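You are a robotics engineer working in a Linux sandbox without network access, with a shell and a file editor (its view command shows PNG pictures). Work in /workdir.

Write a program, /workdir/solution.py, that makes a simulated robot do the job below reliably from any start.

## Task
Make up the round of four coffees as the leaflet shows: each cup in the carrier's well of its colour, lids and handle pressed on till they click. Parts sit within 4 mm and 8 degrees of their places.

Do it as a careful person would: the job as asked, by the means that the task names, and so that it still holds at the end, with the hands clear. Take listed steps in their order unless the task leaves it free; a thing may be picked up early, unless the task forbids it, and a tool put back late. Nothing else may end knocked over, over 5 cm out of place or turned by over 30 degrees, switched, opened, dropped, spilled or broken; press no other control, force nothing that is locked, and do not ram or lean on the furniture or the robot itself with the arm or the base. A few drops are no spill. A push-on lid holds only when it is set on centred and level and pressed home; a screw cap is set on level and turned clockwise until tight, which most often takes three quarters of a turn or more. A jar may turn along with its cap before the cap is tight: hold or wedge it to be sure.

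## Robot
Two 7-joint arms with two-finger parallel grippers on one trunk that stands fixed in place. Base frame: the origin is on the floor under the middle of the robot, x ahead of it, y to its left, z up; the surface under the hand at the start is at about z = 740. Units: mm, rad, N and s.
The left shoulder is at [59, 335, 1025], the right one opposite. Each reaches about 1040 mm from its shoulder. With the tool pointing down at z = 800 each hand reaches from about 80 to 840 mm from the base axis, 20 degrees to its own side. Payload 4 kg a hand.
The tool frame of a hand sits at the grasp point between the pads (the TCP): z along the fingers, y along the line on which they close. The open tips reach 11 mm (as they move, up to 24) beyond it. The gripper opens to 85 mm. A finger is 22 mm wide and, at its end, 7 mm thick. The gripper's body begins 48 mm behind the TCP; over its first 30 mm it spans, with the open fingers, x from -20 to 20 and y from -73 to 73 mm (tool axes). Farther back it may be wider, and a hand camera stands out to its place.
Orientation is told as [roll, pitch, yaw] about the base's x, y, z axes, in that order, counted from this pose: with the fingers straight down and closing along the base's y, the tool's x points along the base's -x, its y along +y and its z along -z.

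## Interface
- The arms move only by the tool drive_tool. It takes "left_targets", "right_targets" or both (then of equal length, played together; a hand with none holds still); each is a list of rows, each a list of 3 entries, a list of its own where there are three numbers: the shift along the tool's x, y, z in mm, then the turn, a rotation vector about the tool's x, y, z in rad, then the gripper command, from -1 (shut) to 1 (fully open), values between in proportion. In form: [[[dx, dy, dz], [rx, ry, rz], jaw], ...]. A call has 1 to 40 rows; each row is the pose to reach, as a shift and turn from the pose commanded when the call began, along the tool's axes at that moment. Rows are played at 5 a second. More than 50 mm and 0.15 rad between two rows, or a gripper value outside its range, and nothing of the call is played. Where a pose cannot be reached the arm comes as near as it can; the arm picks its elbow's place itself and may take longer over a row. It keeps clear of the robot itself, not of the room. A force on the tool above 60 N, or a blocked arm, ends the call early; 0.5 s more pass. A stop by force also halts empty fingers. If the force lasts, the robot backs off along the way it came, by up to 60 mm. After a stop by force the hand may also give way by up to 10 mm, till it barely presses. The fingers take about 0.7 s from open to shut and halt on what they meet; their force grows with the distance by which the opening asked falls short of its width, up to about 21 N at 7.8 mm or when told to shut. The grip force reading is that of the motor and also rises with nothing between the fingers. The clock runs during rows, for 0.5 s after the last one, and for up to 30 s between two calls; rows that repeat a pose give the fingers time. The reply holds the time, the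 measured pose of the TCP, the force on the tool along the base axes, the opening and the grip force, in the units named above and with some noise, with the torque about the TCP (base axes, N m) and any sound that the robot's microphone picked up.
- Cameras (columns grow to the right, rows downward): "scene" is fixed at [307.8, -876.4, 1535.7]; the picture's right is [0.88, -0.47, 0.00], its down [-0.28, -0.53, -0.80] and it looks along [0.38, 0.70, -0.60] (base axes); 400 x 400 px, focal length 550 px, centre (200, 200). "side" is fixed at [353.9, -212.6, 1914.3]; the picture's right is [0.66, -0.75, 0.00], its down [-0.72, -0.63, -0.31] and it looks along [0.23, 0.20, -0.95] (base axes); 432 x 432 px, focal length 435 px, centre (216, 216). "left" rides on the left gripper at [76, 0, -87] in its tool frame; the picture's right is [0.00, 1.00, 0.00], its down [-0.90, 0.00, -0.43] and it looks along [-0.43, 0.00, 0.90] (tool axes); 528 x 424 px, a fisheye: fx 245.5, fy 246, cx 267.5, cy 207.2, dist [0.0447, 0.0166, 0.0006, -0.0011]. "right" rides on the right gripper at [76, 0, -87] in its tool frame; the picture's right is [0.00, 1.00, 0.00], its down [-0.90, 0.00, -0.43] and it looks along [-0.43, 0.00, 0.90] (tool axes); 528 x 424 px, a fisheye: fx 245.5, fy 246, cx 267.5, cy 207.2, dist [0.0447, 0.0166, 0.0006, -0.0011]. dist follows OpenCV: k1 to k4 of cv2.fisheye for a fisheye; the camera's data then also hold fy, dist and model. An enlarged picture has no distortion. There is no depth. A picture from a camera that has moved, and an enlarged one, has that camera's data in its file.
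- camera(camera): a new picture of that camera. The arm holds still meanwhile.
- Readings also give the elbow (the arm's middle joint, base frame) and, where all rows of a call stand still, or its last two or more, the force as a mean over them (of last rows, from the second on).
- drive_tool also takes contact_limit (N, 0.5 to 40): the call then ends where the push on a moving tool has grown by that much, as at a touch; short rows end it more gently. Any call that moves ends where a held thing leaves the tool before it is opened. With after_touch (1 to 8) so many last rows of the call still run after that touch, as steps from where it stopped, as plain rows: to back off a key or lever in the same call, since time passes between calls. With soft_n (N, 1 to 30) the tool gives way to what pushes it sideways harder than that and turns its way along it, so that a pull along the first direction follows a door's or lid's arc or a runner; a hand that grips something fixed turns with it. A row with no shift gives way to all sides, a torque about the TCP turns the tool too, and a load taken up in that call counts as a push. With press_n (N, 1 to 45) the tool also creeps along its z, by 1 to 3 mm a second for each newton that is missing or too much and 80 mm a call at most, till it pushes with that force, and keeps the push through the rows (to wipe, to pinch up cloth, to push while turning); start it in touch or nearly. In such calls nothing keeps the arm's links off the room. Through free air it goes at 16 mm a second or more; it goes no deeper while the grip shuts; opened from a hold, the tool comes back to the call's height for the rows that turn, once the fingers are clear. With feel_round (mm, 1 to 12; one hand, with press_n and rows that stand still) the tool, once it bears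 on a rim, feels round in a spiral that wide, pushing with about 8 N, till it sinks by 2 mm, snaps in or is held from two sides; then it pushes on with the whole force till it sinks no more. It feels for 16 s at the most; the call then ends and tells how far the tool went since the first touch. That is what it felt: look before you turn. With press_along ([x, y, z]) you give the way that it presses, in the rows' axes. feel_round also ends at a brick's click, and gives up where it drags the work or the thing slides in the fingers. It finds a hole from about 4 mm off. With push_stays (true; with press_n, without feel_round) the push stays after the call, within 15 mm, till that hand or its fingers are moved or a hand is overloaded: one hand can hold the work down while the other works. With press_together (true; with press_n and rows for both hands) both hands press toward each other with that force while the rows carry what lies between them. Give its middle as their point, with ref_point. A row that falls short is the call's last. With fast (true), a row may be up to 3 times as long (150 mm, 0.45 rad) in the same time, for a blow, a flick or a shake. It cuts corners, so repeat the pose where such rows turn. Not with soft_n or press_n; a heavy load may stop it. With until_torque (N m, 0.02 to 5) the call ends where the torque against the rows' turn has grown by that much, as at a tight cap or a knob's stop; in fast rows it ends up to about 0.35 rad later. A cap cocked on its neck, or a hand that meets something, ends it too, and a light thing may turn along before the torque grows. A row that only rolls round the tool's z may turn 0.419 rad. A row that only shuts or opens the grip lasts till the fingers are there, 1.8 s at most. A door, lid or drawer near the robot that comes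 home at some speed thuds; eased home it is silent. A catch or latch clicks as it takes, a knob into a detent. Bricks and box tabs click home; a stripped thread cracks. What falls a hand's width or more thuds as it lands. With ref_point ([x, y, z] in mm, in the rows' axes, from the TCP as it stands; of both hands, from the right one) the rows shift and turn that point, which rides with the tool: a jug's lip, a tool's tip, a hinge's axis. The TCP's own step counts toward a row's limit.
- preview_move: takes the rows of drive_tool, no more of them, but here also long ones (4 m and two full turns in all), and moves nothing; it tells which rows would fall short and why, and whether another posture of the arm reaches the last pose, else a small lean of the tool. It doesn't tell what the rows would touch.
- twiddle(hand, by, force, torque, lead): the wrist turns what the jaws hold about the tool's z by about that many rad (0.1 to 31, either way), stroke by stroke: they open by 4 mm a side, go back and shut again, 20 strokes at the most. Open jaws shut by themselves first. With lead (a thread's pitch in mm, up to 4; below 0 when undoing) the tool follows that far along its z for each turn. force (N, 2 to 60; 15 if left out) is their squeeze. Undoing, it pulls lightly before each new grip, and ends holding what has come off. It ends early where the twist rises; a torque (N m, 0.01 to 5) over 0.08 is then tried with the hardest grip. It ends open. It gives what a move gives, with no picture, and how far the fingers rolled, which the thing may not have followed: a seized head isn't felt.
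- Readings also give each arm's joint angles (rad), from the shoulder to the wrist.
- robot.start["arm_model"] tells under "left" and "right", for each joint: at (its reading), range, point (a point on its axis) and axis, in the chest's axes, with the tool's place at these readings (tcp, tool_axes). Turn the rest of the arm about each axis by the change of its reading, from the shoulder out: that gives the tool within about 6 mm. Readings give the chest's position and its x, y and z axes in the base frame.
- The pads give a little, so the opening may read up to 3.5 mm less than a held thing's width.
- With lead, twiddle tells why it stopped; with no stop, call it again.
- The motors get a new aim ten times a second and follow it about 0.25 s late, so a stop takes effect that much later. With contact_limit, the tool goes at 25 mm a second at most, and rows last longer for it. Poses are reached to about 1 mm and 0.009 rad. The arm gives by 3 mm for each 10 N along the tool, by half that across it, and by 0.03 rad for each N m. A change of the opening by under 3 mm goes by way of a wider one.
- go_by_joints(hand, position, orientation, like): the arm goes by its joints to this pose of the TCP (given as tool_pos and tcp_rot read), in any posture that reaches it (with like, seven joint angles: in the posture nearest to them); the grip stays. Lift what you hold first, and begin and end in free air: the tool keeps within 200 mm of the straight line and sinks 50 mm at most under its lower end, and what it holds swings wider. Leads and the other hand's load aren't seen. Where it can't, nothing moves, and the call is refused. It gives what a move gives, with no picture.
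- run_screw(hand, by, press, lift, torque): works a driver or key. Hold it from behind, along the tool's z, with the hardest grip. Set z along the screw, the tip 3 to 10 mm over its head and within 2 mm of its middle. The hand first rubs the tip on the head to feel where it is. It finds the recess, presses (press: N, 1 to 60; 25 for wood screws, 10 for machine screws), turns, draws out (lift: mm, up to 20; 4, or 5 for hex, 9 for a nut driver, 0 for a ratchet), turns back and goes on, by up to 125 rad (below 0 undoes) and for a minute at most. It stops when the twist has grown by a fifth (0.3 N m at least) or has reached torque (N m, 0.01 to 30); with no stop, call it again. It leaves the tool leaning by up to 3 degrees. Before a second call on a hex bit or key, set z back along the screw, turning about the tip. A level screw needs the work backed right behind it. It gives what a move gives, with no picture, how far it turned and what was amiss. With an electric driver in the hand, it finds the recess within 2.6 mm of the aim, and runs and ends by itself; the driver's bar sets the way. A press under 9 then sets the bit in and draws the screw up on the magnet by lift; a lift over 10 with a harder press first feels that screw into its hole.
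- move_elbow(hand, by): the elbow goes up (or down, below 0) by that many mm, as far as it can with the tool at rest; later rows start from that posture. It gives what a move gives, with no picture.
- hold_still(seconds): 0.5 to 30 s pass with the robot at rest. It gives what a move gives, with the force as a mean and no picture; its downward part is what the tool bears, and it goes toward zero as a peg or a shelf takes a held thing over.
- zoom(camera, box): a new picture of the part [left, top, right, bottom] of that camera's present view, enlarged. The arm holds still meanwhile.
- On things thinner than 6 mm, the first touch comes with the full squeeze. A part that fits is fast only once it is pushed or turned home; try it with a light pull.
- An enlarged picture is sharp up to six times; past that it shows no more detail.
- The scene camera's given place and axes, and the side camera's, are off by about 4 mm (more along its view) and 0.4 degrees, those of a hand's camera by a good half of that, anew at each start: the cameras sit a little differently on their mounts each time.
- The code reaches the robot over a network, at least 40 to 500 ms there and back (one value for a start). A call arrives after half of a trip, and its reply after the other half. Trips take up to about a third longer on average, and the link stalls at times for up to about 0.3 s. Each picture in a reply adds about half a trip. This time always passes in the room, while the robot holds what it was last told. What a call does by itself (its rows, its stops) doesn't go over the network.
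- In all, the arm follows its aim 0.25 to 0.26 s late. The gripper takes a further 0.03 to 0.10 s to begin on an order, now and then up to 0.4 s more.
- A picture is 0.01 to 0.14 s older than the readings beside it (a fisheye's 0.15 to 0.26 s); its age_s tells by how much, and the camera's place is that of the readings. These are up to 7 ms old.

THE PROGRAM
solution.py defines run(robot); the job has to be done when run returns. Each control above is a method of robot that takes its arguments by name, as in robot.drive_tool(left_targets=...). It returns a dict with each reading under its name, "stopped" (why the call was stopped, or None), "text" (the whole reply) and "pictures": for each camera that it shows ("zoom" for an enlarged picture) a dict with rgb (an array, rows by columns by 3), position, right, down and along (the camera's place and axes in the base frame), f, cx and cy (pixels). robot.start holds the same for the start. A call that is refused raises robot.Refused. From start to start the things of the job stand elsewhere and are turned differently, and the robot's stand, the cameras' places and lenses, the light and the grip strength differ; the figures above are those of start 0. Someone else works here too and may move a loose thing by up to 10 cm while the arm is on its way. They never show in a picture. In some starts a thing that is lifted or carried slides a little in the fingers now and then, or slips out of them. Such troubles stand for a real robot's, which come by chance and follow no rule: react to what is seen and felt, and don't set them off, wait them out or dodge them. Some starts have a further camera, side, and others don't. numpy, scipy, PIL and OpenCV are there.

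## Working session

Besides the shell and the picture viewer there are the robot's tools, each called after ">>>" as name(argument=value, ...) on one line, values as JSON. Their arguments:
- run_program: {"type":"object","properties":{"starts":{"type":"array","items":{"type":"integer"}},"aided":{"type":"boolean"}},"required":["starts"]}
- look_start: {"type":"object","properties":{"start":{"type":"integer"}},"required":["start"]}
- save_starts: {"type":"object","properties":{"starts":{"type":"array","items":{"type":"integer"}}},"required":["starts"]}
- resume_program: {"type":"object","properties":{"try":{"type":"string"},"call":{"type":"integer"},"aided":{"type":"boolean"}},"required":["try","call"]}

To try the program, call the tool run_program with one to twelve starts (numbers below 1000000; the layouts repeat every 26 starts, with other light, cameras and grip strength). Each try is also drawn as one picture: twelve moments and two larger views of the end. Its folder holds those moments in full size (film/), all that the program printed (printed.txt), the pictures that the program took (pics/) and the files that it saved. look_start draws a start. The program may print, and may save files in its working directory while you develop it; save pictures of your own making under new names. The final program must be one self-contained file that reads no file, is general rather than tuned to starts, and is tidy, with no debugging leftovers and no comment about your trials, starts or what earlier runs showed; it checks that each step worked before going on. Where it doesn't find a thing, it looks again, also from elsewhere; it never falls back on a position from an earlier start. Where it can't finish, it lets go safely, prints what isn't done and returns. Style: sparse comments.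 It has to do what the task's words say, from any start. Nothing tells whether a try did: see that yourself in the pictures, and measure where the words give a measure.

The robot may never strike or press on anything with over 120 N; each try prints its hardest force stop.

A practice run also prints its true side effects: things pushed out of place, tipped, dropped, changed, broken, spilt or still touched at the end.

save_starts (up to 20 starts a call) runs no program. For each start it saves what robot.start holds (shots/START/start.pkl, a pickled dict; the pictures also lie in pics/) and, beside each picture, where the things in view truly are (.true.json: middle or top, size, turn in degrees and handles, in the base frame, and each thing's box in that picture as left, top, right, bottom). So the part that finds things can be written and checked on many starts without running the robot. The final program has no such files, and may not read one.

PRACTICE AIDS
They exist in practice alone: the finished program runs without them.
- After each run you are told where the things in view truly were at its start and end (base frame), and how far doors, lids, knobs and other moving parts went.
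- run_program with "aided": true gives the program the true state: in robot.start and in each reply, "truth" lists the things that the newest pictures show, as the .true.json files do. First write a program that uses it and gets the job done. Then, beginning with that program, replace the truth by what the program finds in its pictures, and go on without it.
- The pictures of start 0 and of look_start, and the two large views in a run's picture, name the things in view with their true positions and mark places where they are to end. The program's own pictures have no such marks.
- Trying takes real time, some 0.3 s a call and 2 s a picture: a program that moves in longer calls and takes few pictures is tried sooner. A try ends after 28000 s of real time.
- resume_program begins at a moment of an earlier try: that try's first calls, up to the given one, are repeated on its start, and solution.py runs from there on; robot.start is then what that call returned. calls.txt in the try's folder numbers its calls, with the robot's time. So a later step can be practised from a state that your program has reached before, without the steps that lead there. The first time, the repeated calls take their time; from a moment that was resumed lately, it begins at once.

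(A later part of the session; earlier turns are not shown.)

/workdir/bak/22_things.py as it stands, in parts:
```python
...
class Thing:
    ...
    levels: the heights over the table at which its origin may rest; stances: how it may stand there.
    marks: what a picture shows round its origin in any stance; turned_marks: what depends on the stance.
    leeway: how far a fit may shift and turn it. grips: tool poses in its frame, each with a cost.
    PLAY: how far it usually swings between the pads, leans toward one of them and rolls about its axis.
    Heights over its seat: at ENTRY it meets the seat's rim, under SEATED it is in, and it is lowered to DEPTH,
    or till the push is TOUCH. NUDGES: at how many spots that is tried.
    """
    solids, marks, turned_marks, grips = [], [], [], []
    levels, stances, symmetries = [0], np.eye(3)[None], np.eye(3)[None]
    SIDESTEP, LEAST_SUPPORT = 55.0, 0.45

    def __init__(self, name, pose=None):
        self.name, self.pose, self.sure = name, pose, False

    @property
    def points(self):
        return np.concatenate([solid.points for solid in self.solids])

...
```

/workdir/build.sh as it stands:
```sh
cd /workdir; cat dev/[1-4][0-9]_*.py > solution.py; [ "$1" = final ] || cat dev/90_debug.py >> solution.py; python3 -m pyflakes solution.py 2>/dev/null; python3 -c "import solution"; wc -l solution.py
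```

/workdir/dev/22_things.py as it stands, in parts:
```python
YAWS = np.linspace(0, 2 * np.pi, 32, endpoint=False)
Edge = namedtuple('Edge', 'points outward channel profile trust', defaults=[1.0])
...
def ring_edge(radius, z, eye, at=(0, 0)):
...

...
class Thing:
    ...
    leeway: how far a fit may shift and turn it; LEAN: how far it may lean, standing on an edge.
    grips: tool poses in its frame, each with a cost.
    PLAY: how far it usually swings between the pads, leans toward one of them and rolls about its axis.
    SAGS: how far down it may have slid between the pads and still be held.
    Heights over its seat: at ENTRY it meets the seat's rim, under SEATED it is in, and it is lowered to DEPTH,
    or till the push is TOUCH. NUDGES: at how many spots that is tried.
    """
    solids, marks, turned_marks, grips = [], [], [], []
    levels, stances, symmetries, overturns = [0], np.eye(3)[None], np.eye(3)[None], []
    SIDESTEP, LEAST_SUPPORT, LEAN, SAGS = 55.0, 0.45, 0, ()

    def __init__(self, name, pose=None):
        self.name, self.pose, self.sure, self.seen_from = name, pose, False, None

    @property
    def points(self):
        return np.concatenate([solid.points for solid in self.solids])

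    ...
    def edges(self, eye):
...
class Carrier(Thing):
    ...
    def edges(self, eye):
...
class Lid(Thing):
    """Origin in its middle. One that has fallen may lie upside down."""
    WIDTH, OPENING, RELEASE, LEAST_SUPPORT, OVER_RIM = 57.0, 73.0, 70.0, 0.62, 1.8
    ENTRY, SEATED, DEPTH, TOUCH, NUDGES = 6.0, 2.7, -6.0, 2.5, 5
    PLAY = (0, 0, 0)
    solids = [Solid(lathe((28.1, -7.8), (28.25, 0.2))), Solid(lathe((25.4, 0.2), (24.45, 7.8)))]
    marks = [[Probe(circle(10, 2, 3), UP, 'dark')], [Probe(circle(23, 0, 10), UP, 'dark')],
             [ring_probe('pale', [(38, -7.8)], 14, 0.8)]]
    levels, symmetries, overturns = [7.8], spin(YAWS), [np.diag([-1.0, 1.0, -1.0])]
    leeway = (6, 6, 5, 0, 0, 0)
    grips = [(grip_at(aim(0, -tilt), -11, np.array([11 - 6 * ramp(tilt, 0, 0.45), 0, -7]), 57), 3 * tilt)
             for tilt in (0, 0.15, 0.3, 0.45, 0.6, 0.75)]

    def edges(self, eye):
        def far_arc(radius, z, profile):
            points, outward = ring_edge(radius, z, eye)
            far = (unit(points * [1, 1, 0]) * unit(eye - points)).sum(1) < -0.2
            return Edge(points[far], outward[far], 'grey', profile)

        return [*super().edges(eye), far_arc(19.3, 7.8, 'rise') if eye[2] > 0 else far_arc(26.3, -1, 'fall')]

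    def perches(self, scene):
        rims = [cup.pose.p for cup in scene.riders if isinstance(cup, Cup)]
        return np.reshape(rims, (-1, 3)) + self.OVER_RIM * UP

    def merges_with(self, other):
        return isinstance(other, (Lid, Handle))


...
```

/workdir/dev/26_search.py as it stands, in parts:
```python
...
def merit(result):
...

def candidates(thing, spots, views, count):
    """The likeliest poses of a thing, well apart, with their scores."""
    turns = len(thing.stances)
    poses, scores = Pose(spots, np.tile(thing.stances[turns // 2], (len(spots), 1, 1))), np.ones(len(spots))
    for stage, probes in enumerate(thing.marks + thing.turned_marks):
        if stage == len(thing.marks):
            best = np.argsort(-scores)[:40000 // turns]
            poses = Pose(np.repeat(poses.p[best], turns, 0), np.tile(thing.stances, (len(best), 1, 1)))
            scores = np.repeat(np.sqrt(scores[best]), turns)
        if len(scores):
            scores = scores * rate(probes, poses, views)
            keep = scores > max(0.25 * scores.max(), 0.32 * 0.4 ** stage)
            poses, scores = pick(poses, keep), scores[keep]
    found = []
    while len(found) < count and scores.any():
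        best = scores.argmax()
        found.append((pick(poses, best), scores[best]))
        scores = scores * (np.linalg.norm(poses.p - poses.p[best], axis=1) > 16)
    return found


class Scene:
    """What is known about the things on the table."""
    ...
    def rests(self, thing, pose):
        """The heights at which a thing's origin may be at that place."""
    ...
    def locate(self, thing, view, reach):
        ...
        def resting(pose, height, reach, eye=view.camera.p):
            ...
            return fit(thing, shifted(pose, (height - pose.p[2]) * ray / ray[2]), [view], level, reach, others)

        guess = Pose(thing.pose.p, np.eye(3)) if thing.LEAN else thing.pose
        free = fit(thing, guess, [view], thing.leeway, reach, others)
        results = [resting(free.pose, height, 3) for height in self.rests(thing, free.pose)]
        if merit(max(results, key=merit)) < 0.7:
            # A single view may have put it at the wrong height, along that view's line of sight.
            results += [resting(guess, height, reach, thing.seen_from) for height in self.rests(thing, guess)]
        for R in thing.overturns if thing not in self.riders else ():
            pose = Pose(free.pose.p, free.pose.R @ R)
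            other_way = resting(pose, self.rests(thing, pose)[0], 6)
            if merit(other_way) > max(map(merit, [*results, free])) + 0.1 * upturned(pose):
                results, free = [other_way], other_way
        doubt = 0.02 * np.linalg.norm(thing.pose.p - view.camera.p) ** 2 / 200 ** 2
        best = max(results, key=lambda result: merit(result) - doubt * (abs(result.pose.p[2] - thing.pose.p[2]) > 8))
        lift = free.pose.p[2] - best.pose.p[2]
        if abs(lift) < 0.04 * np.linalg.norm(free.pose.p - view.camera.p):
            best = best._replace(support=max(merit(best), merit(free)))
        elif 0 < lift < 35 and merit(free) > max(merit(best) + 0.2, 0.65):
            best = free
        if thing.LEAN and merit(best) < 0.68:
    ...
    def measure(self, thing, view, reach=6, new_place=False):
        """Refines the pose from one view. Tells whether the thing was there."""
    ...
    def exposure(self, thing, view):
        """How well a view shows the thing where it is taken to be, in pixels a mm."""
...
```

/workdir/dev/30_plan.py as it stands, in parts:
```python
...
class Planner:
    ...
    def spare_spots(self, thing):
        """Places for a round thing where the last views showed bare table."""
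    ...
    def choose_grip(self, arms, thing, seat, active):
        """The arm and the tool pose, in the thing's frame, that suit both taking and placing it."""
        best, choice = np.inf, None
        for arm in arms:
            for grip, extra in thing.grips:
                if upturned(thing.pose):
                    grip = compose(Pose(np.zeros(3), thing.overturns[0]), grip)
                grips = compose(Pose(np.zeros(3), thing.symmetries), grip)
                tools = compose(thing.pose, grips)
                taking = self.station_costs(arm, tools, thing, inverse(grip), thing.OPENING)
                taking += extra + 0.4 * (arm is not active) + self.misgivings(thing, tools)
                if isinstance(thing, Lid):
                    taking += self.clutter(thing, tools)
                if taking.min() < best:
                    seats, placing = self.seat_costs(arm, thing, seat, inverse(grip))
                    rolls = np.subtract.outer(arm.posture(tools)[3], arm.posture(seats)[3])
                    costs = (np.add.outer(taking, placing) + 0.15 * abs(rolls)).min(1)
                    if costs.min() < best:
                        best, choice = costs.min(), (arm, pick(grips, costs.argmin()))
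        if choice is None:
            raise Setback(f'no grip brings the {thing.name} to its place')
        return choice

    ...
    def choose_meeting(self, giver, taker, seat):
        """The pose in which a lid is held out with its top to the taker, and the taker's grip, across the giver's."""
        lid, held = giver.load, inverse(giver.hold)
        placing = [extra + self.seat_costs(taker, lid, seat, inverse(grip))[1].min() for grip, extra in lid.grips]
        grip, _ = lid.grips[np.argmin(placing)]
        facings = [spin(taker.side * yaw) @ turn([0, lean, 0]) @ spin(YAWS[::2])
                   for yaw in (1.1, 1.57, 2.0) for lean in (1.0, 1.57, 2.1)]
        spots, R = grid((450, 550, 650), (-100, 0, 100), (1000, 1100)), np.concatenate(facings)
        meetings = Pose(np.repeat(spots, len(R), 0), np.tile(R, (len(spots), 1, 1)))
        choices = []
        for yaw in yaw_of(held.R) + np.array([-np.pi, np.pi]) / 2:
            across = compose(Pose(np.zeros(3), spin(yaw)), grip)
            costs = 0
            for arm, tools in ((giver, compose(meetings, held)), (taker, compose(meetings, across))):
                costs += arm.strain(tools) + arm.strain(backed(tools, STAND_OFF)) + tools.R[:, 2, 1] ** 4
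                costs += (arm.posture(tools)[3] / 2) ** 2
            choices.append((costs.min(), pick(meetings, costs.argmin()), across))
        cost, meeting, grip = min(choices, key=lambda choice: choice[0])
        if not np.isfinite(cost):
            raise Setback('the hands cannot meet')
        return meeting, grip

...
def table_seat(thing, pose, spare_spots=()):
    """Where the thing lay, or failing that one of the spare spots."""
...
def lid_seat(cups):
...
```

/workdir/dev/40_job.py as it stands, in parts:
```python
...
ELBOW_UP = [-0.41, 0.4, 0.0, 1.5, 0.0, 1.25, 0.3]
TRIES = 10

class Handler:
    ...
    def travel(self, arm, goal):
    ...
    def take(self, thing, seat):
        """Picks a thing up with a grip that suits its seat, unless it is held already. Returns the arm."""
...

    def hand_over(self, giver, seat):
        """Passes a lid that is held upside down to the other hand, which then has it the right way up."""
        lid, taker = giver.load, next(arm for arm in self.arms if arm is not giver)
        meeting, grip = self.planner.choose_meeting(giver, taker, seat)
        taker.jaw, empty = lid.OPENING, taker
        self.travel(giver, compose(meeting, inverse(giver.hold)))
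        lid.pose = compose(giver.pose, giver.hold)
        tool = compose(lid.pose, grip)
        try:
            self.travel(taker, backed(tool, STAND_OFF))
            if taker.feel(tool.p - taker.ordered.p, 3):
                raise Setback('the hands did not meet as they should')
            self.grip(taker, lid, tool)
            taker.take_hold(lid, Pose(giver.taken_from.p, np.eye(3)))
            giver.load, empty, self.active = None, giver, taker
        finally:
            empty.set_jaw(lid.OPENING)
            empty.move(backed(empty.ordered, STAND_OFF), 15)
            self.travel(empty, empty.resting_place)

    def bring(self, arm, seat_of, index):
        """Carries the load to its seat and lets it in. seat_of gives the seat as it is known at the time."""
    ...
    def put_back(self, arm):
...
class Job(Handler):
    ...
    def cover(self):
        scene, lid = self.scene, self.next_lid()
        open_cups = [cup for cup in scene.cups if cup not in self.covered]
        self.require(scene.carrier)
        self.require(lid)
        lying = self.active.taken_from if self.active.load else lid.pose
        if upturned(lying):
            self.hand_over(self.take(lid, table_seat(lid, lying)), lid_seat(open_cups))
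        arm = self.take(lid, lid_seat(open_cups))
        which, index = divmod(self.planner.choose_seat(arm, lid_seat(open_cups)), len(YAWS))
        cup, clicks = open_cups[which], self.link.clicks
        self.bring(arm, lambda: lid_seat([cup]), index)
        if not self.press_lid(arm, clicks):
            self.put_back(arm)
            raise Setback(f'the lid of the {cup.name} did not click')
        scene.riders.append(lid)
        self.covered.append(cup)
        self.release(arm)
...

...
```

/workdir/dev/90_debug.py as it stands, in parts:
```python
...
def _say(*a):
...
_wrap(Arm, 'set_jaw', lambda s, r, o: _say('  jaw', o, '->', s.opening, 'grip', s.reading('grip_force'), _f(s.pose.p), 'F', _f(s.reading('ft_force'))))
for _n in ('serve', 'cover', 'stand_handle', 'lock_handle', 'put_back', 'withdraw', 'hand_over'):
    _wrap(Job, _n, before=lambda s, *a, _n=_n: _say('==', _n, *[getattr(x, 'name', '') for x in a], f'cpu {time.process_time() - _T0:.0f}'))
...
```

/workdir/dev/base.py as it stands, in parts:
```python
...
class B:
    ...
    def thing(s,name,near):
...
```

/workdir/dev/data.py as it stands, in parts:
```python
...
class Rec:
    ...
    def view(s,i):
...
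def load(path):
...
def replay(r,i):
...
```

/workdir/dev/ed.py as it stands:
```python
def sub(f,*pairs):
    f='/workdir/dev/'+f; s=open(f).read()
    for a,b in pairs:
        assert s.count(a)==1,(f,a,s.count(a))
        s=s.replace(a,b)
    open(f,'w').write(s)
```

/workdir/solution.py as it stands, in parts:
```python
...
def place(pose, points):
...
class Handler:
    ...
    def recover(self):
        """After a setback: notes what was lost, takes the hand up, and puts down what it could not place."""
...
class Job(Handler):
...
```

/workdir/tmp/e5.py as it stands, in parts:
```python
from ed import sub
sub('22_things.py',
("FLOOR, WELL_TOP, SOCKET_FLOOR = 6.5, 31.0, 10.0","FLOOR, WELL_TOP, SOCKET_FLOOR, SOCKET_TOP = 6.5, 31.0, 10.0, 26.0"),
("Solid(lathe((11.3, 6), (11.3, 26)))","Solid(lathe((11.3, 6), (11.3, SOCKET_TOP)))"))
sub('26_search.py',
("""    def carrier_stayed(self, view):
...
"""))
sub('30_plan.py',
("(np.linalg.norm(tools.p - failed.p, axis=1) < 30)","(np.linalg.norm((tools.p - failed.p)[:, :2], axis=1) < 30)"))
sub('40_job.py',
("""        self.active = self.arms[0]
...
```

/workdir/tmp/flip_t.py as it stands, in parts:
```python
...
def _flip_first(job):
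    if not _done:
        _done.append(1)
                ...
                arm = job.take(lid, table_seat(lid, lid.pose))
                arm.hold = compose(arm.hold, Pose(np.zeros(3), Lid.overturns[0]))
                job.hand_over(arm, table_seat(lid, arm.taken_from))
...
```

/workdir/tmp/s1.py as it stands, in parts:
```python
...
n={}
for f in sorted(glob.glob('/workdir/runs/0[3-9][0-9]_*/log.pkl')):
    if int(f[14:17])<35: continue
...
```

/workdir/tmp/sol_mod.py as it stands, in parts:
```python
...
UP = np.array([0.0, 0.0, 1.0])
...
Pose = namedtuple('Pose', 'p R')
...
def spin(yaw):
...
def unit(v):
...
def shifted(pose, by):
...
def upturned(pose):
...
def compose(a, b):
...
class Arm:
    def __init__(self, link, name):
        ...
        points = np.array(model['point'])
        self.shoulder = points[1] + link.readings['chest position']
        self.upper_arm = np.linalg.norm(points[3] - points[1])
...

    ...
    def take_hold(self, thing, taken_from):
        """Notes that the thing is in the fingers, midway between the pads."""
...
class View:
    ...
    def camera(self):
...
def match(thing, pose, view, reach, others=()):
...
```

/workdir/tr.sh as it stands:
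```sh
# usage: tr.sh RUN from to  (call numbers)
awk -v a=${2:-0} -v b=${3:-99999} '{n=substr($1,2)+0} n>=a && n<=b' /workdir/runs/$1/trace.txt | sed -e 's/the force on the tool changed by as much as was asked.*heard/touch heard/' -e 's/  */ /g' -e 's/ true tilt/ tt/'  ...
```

```bash
cd /workdir && export PYTHONPATH=dev:tmp:$PYTHONPATH OMP_NUM_THREADS=1 OPENBLAS_NUM_THREADS=1; grep -n "overturns" dev/*.py tmp/flip_t.py | cut -c1-150; python3 - <<'E'
from ed import sub
sub('22_things.py',
("    levels, stances, symmetries, overturns = [0], np.eye(3)[None], np.eye(3)[None], []\n","    levels, stances, symmetries = [0], np.eye(3)[None], np.eye(3)[None]\n"),
("    levels, symmetries, overturns = [7.8], spin(YAWS), [np.diag([-1.0, 1.0, -1.0])]\n","    levels, symmetries = [7.8], spin(YAWS)\n"),
("""    PLAY = (0, 0, 0)
""","""    PLAY, RECESS, OVERTURN = (0, 0, 0), 19.3, np.diag([-1.0, 1.0, -1.0])
"""),
("""        def far_arc(radius, z, profile):
            points, outward = ring_edge(radius, z, eye)
            far = (unit(points * [1, 1, 0]) * unit(eye - points)).sum(1) < -0.2
            return Edge(points[far], outward[far], 'grey', profile)

        return [*super().edges(eye), far_arc(19.3, 7.8, 'rise') if eye[2] > 0 else far_arc(26.3, -1, 'fall')]
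""","""        points, outward = ring_edge(self.RECESS, 7.8, eye)
        far_wall = ((unit(points * [1, 1, 0]) * unit(eye - points)).sum(1) < -0.2) & (eye[2] > 0)
        return [*super().edges(eye), Edge(points[far_wall], outward[far_wall], 'grey', 'rise')]
"""))
sub('26_search.py',
("""def candidates(thing, spots, views, count):
""","""def lies_other_way(lid, this_way, other_way, view, others):
    \"\"\"Judges two fits of a lid by the recess in its top; from afar, by its outline alone.\"\"\"
    upright = (other_way if upturned(this_way.pose) else this_way).pose
    found = match(lid, upright, view, 2, others)
    recess = found.weights[np.linalg.norm(found.points[:, :2], axis=1) < lid.RECESS + 1]
    if len(recess) < 11 or np.linalg.norm(upright.p - view.camera.p) > 240:
        return merit(this_way) < lid.LEAST_SUPPORT and merit(other_way) > 0.78
    return (recess.mean() > 0.25) == upturned(this_way.pose) and merit(other_way) > lid.LEAST_SUPPORT


def candidates(thing, spots, views, count):
"""),
("""        for R in thing.overturns if thing not in self.riders else ():
            pose = Pose(free.pose.p, free.pose.R @ R)
            other_way = resting(pose, self.rests(thing, pose)[0], 6)
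            if merit(other_way) > max(map(merit, [*results, free])) + 0.1 * upturned(pose):
""","""        if isinstance(thing, Lid) and thing not in self.riders:
            pose = Pose(free.pose.p, free.pose.R @ Lid.OVERTURN)
            other_way = resting(pose, self.rests(thing, pose)[0], 6)
            if lies_other_way(thing, max([*results, free], key=merit), other_way, view, others):
"""))
sub('30_plan.py',
("compose(Pose(np.zeros(3), thing.overturns[0]), grip)","compose(Pose(np.zeros(3), Lid.OVERTURN), grip)"),
("""        grip, _ = lid.grips[np.argmin(placing)]
""","""        # Deeper than the table allows, so that a slide does not take the lid out of the fingers.
        grip = shifted(lid.grips[np.argmin(placing)][0], -7 * UP)
"""))
sub('40_job.py',
("""    def hand_over(self, giver, seat):
        \"\"\"Passes a lid that is held upside down to the other hand, which then has it the right way up.\"\"\"
        lid, taker = giver.load, next(arm for arm in self.arms if arm is not giver)
        meeting, grip = self.planner.choose_meeting(giver, taker, seat)
""","""    def turn_over(self, giver):
        \"\"\"Passes a lid that is held upside down to the other hand, which lays it down the right way up.\"\"\"
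        lid, taker = giver.load, next(arm for arm in self.arms if arm is not giver)
        spots = [*self.planner.spare_spots(lid), giver.taken_from.p]
        landing = Pose(spots[0], np.eye(3))
        meeting, grip = self.planner.choose_meeting(giver, taker, table_seat(lid, landing, spots[1:]))
"""),
("taker.take_hold(lid, Pose(giver.taken_from.p, np.eye(3)))","taker.take_hold(lid, landing)"),
("""            self.travel(empty, empty.resting_place)
""","""            self.travel(empty, empty.resting_place)
        self.put_back(taker)
"""),
("            self.hand_over(self.take(lid, table_seat(lid, lying)), lid_seat(open_cups))\n","            self.turn_over(self.take(lid, table_seat(lid, lying)))\n"),
("TRIES = 10","TRIES = 12"))
sub('90_debug.py',("'hand_over'","'turn_over'"))
sub('data.py',("Lid.overturns[0]","Lid.OVERTURN"))
E
cat > tmp/f2.py <<'E'
# Scene.measure on table lids, from either belief
from data import *
from collections import Counter
C=Counter(); names=sys.argv[1:]
for f in sorted(glob.glob('/workdir/runs/0[3-9][0-9]_*/log.pkl')):
    name=f[14:-8]
    if os.path.getsize(f)<1000 or not any(name.startswith(x) for x in names): continue
    r=load(f)
    for i,l in enumerate(r.log):
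        cam=np.array(l['pic']['position'])
        T=[t for t in l['truth'] or [] if 'lid' in t['name'] and t['centre'][2]<752 and (t['tilt']<8 or t['tilt']>172)]
        if not T or not all(p for p in l['poses'][6:10]): continue
        sc,a,v=replay(r,i)
        for t in T:
            c=np.array(t['centre'],float); lid=min(sc.lids,key=lambda x:np.linalg.norm(x.pose.p-c))
            if np.linalg.norm(lid.pose.p-c)>6 or lid is a.load or sc.exposure(lid,v)<0.5: continue
            d=np.linalg.norm(c-cam); band='close' if d<150 else 'hover' if d<240 else 'far'; p0=lid.pose; up=t['tilt']>90
            for belief in (False,True):
                if belief and not up and band=='far': continue
                lid.pose=Pose(p0.p,Lid.OVERTURN if belief else np.eye(3)); lid.seen_from=v.camera.p
                ok=sc.measure(lid,v); right=upturned(lid.pose)==up; e=np.linalg.norm(lid.pose.p-c)
                k=(band,'truly up' if up else 'upright','believed '+('up' if belief else 'upright'),'lost' if not ok else 'right' if right else 'WRONG'); C[k]+=1
                if k[3]!='right' and (band!='far' or k[3]=='WRONG'): print(name,i,k,f'd {d:.0f} err {e:.1f}',flush=True)
            lid.pose=p0
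for k in sorted(C): print(k,C[k])
E
timeout 570 python3 tmp/f2.py 048_start43 048_start44 063_start118 064_start13 064_start123 063_start119 059_start81
```

```text
dev/22_things.py:87:    levels, stances, symmetries, overturns = [0], np.eye(3)[None], np.eye(3)[None], []
dev/22_things.py:201:    levels, symmetries, overturns = [7.8], spin(YAWS), [np.diag([-1.0, 1.0, -1.0])]
dev/26_search.py:88:        for R in thing.overturns if thing not in self.riders else ():
dev/30_plan.py:98:                    grip = compose(Pose(np.zeros(3), thing.overturns[0]), grip)
dev/data.py:41:        elif 'lid' in n: out.append(Lid('lid',Pose(c,np.eye(3) if t['tilt']<90 else Lid.overturns[0])))
tmp/flip_t.py:10:                arm.hold = compose(arm.hold, Pose(np.zeros(3), Lid.overturns[0]))
048_start43 29 ('hover', 'upright', 'believed up', 'WRONG') d 188 err 0.9
048_start43 39 ('hover', 'upright', 'believed up', 'WRONG') d 188 err 0.6
048_start43 45 ('hover', 'upright', 'believed up', 'WRONG') d 185 err 1.1
048_start43 55 ('hover', 'upright', 'believed up', 'WRONG') d 184 err 0.8
048_start43 61 ('hover', 'upright', 'believed up', 'WRONG') d 189 err 0.6
048_start43 63 ('hover', 'upright', 'believed up', 'WRONG') d 213 err 0.7
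048_start43 78 ('far', 'truly up', 'believed upright', 'WRONG') d 255 err 2.7
048_start43 87 ('close', 'truly up', 'believed upright', 'lost') d 127 err 1.1
048_start44 54 ('close', 'truly up', 'believed upright', 'lost') d 127 err 0.9
059_start81 23 ('hover', 'upright', 'believed up', 'WRONG') d 189 err 1.4
059_start81 25 ('hover', 'upright', 'believed up', 'WRONG') d 215 err 1.3
059_start81 34 ('hover', 'upright', 'believed up', 'WRONG') d 218 err 4.2
063_start118 41 ('hover', 'upright', 'believed up', 'WRONG') d 213 err 0.3
063_start119 13 ('hover', 'upright', 'believed up', 'WRONG') d 208 err 5.0
063_start119 15 ('hover', 'upright', 'believed up', 'WRONG') d 229 err 4.7
063_start119 25 ('hover', 'upright', 'believed up', 'WRONG') d 237 err 2.2
064_start123 37 ('hover', 'upright', 'believed up', 'WRONG') d 214 err 0.6
064_start130 40 ('hover', 'upright', 'believed up', 'WRONG') d 194 err 5.3
064_start130 42 ('hover', 'upright', 'believed up', 'WRONG') d 219 err 0.5
064_start130 59 ('hover', 'upright', 'believed up', 'WRONG') d 222 err 0.6
064_start130 60 ('close', 'upright', 'believed up', 'lost') d 133 err 0.4
064_start131 47 ('hover', 'upright', 'believed up', 'WRONG') d 217 err 0.5
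064_start132 21 ('hover', 'upright', 'believed up', 'lost') d 160 err 0.7
064_start133 18 ('hover', 'upright', 'believed up', 'WRONG') d 228 err 1.0
064_start133 23 ('hover', 'upright', 'believed up', 'WRONG') d 188 err 1.0
064_start133 24 ('close', 'upright', 'believed up', 'lost') d 124 err 0.8
064_start133 25 ('hover', 'upright', 'believed up', 'WRONG') d 214 err 0.7
('close', 'truly up', 'believed up', 'right') 8
('close', 'truly up', 'believed upright', 'lost') 2
('close', 'truly up', 'believed upright', 'right') 6
('close', 'upright', 'believed up', 'lost') 2
('close', 'upright', 'believed up', 'right') 59
('close', 'upright', 'believed upright', 'right') 61
('far', 'truly up', 'believed up', 'right') 8
('far', 'truly up', 'believed upright', 'WRONG') 1
('far', 'truly up', 'believed upright', 'lost') 2
('far', 'truly up', 'believed upright', 'right') 5
('far', 'upright', 'believed upright', 'right') 370
('hover', 'truly up', 'believed up', 'right') 13
('hover', 'truly up', 'believed upright', 'right') 13
('hover', 'upright', 'believed up', 'WRONG') 21
('hover', 'upright', 'believed up', 'lost') 1
('hover', 'upright', 'believed up', 'right') 118
('hover', 'upright', 'believed upright', 'right') 140
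```

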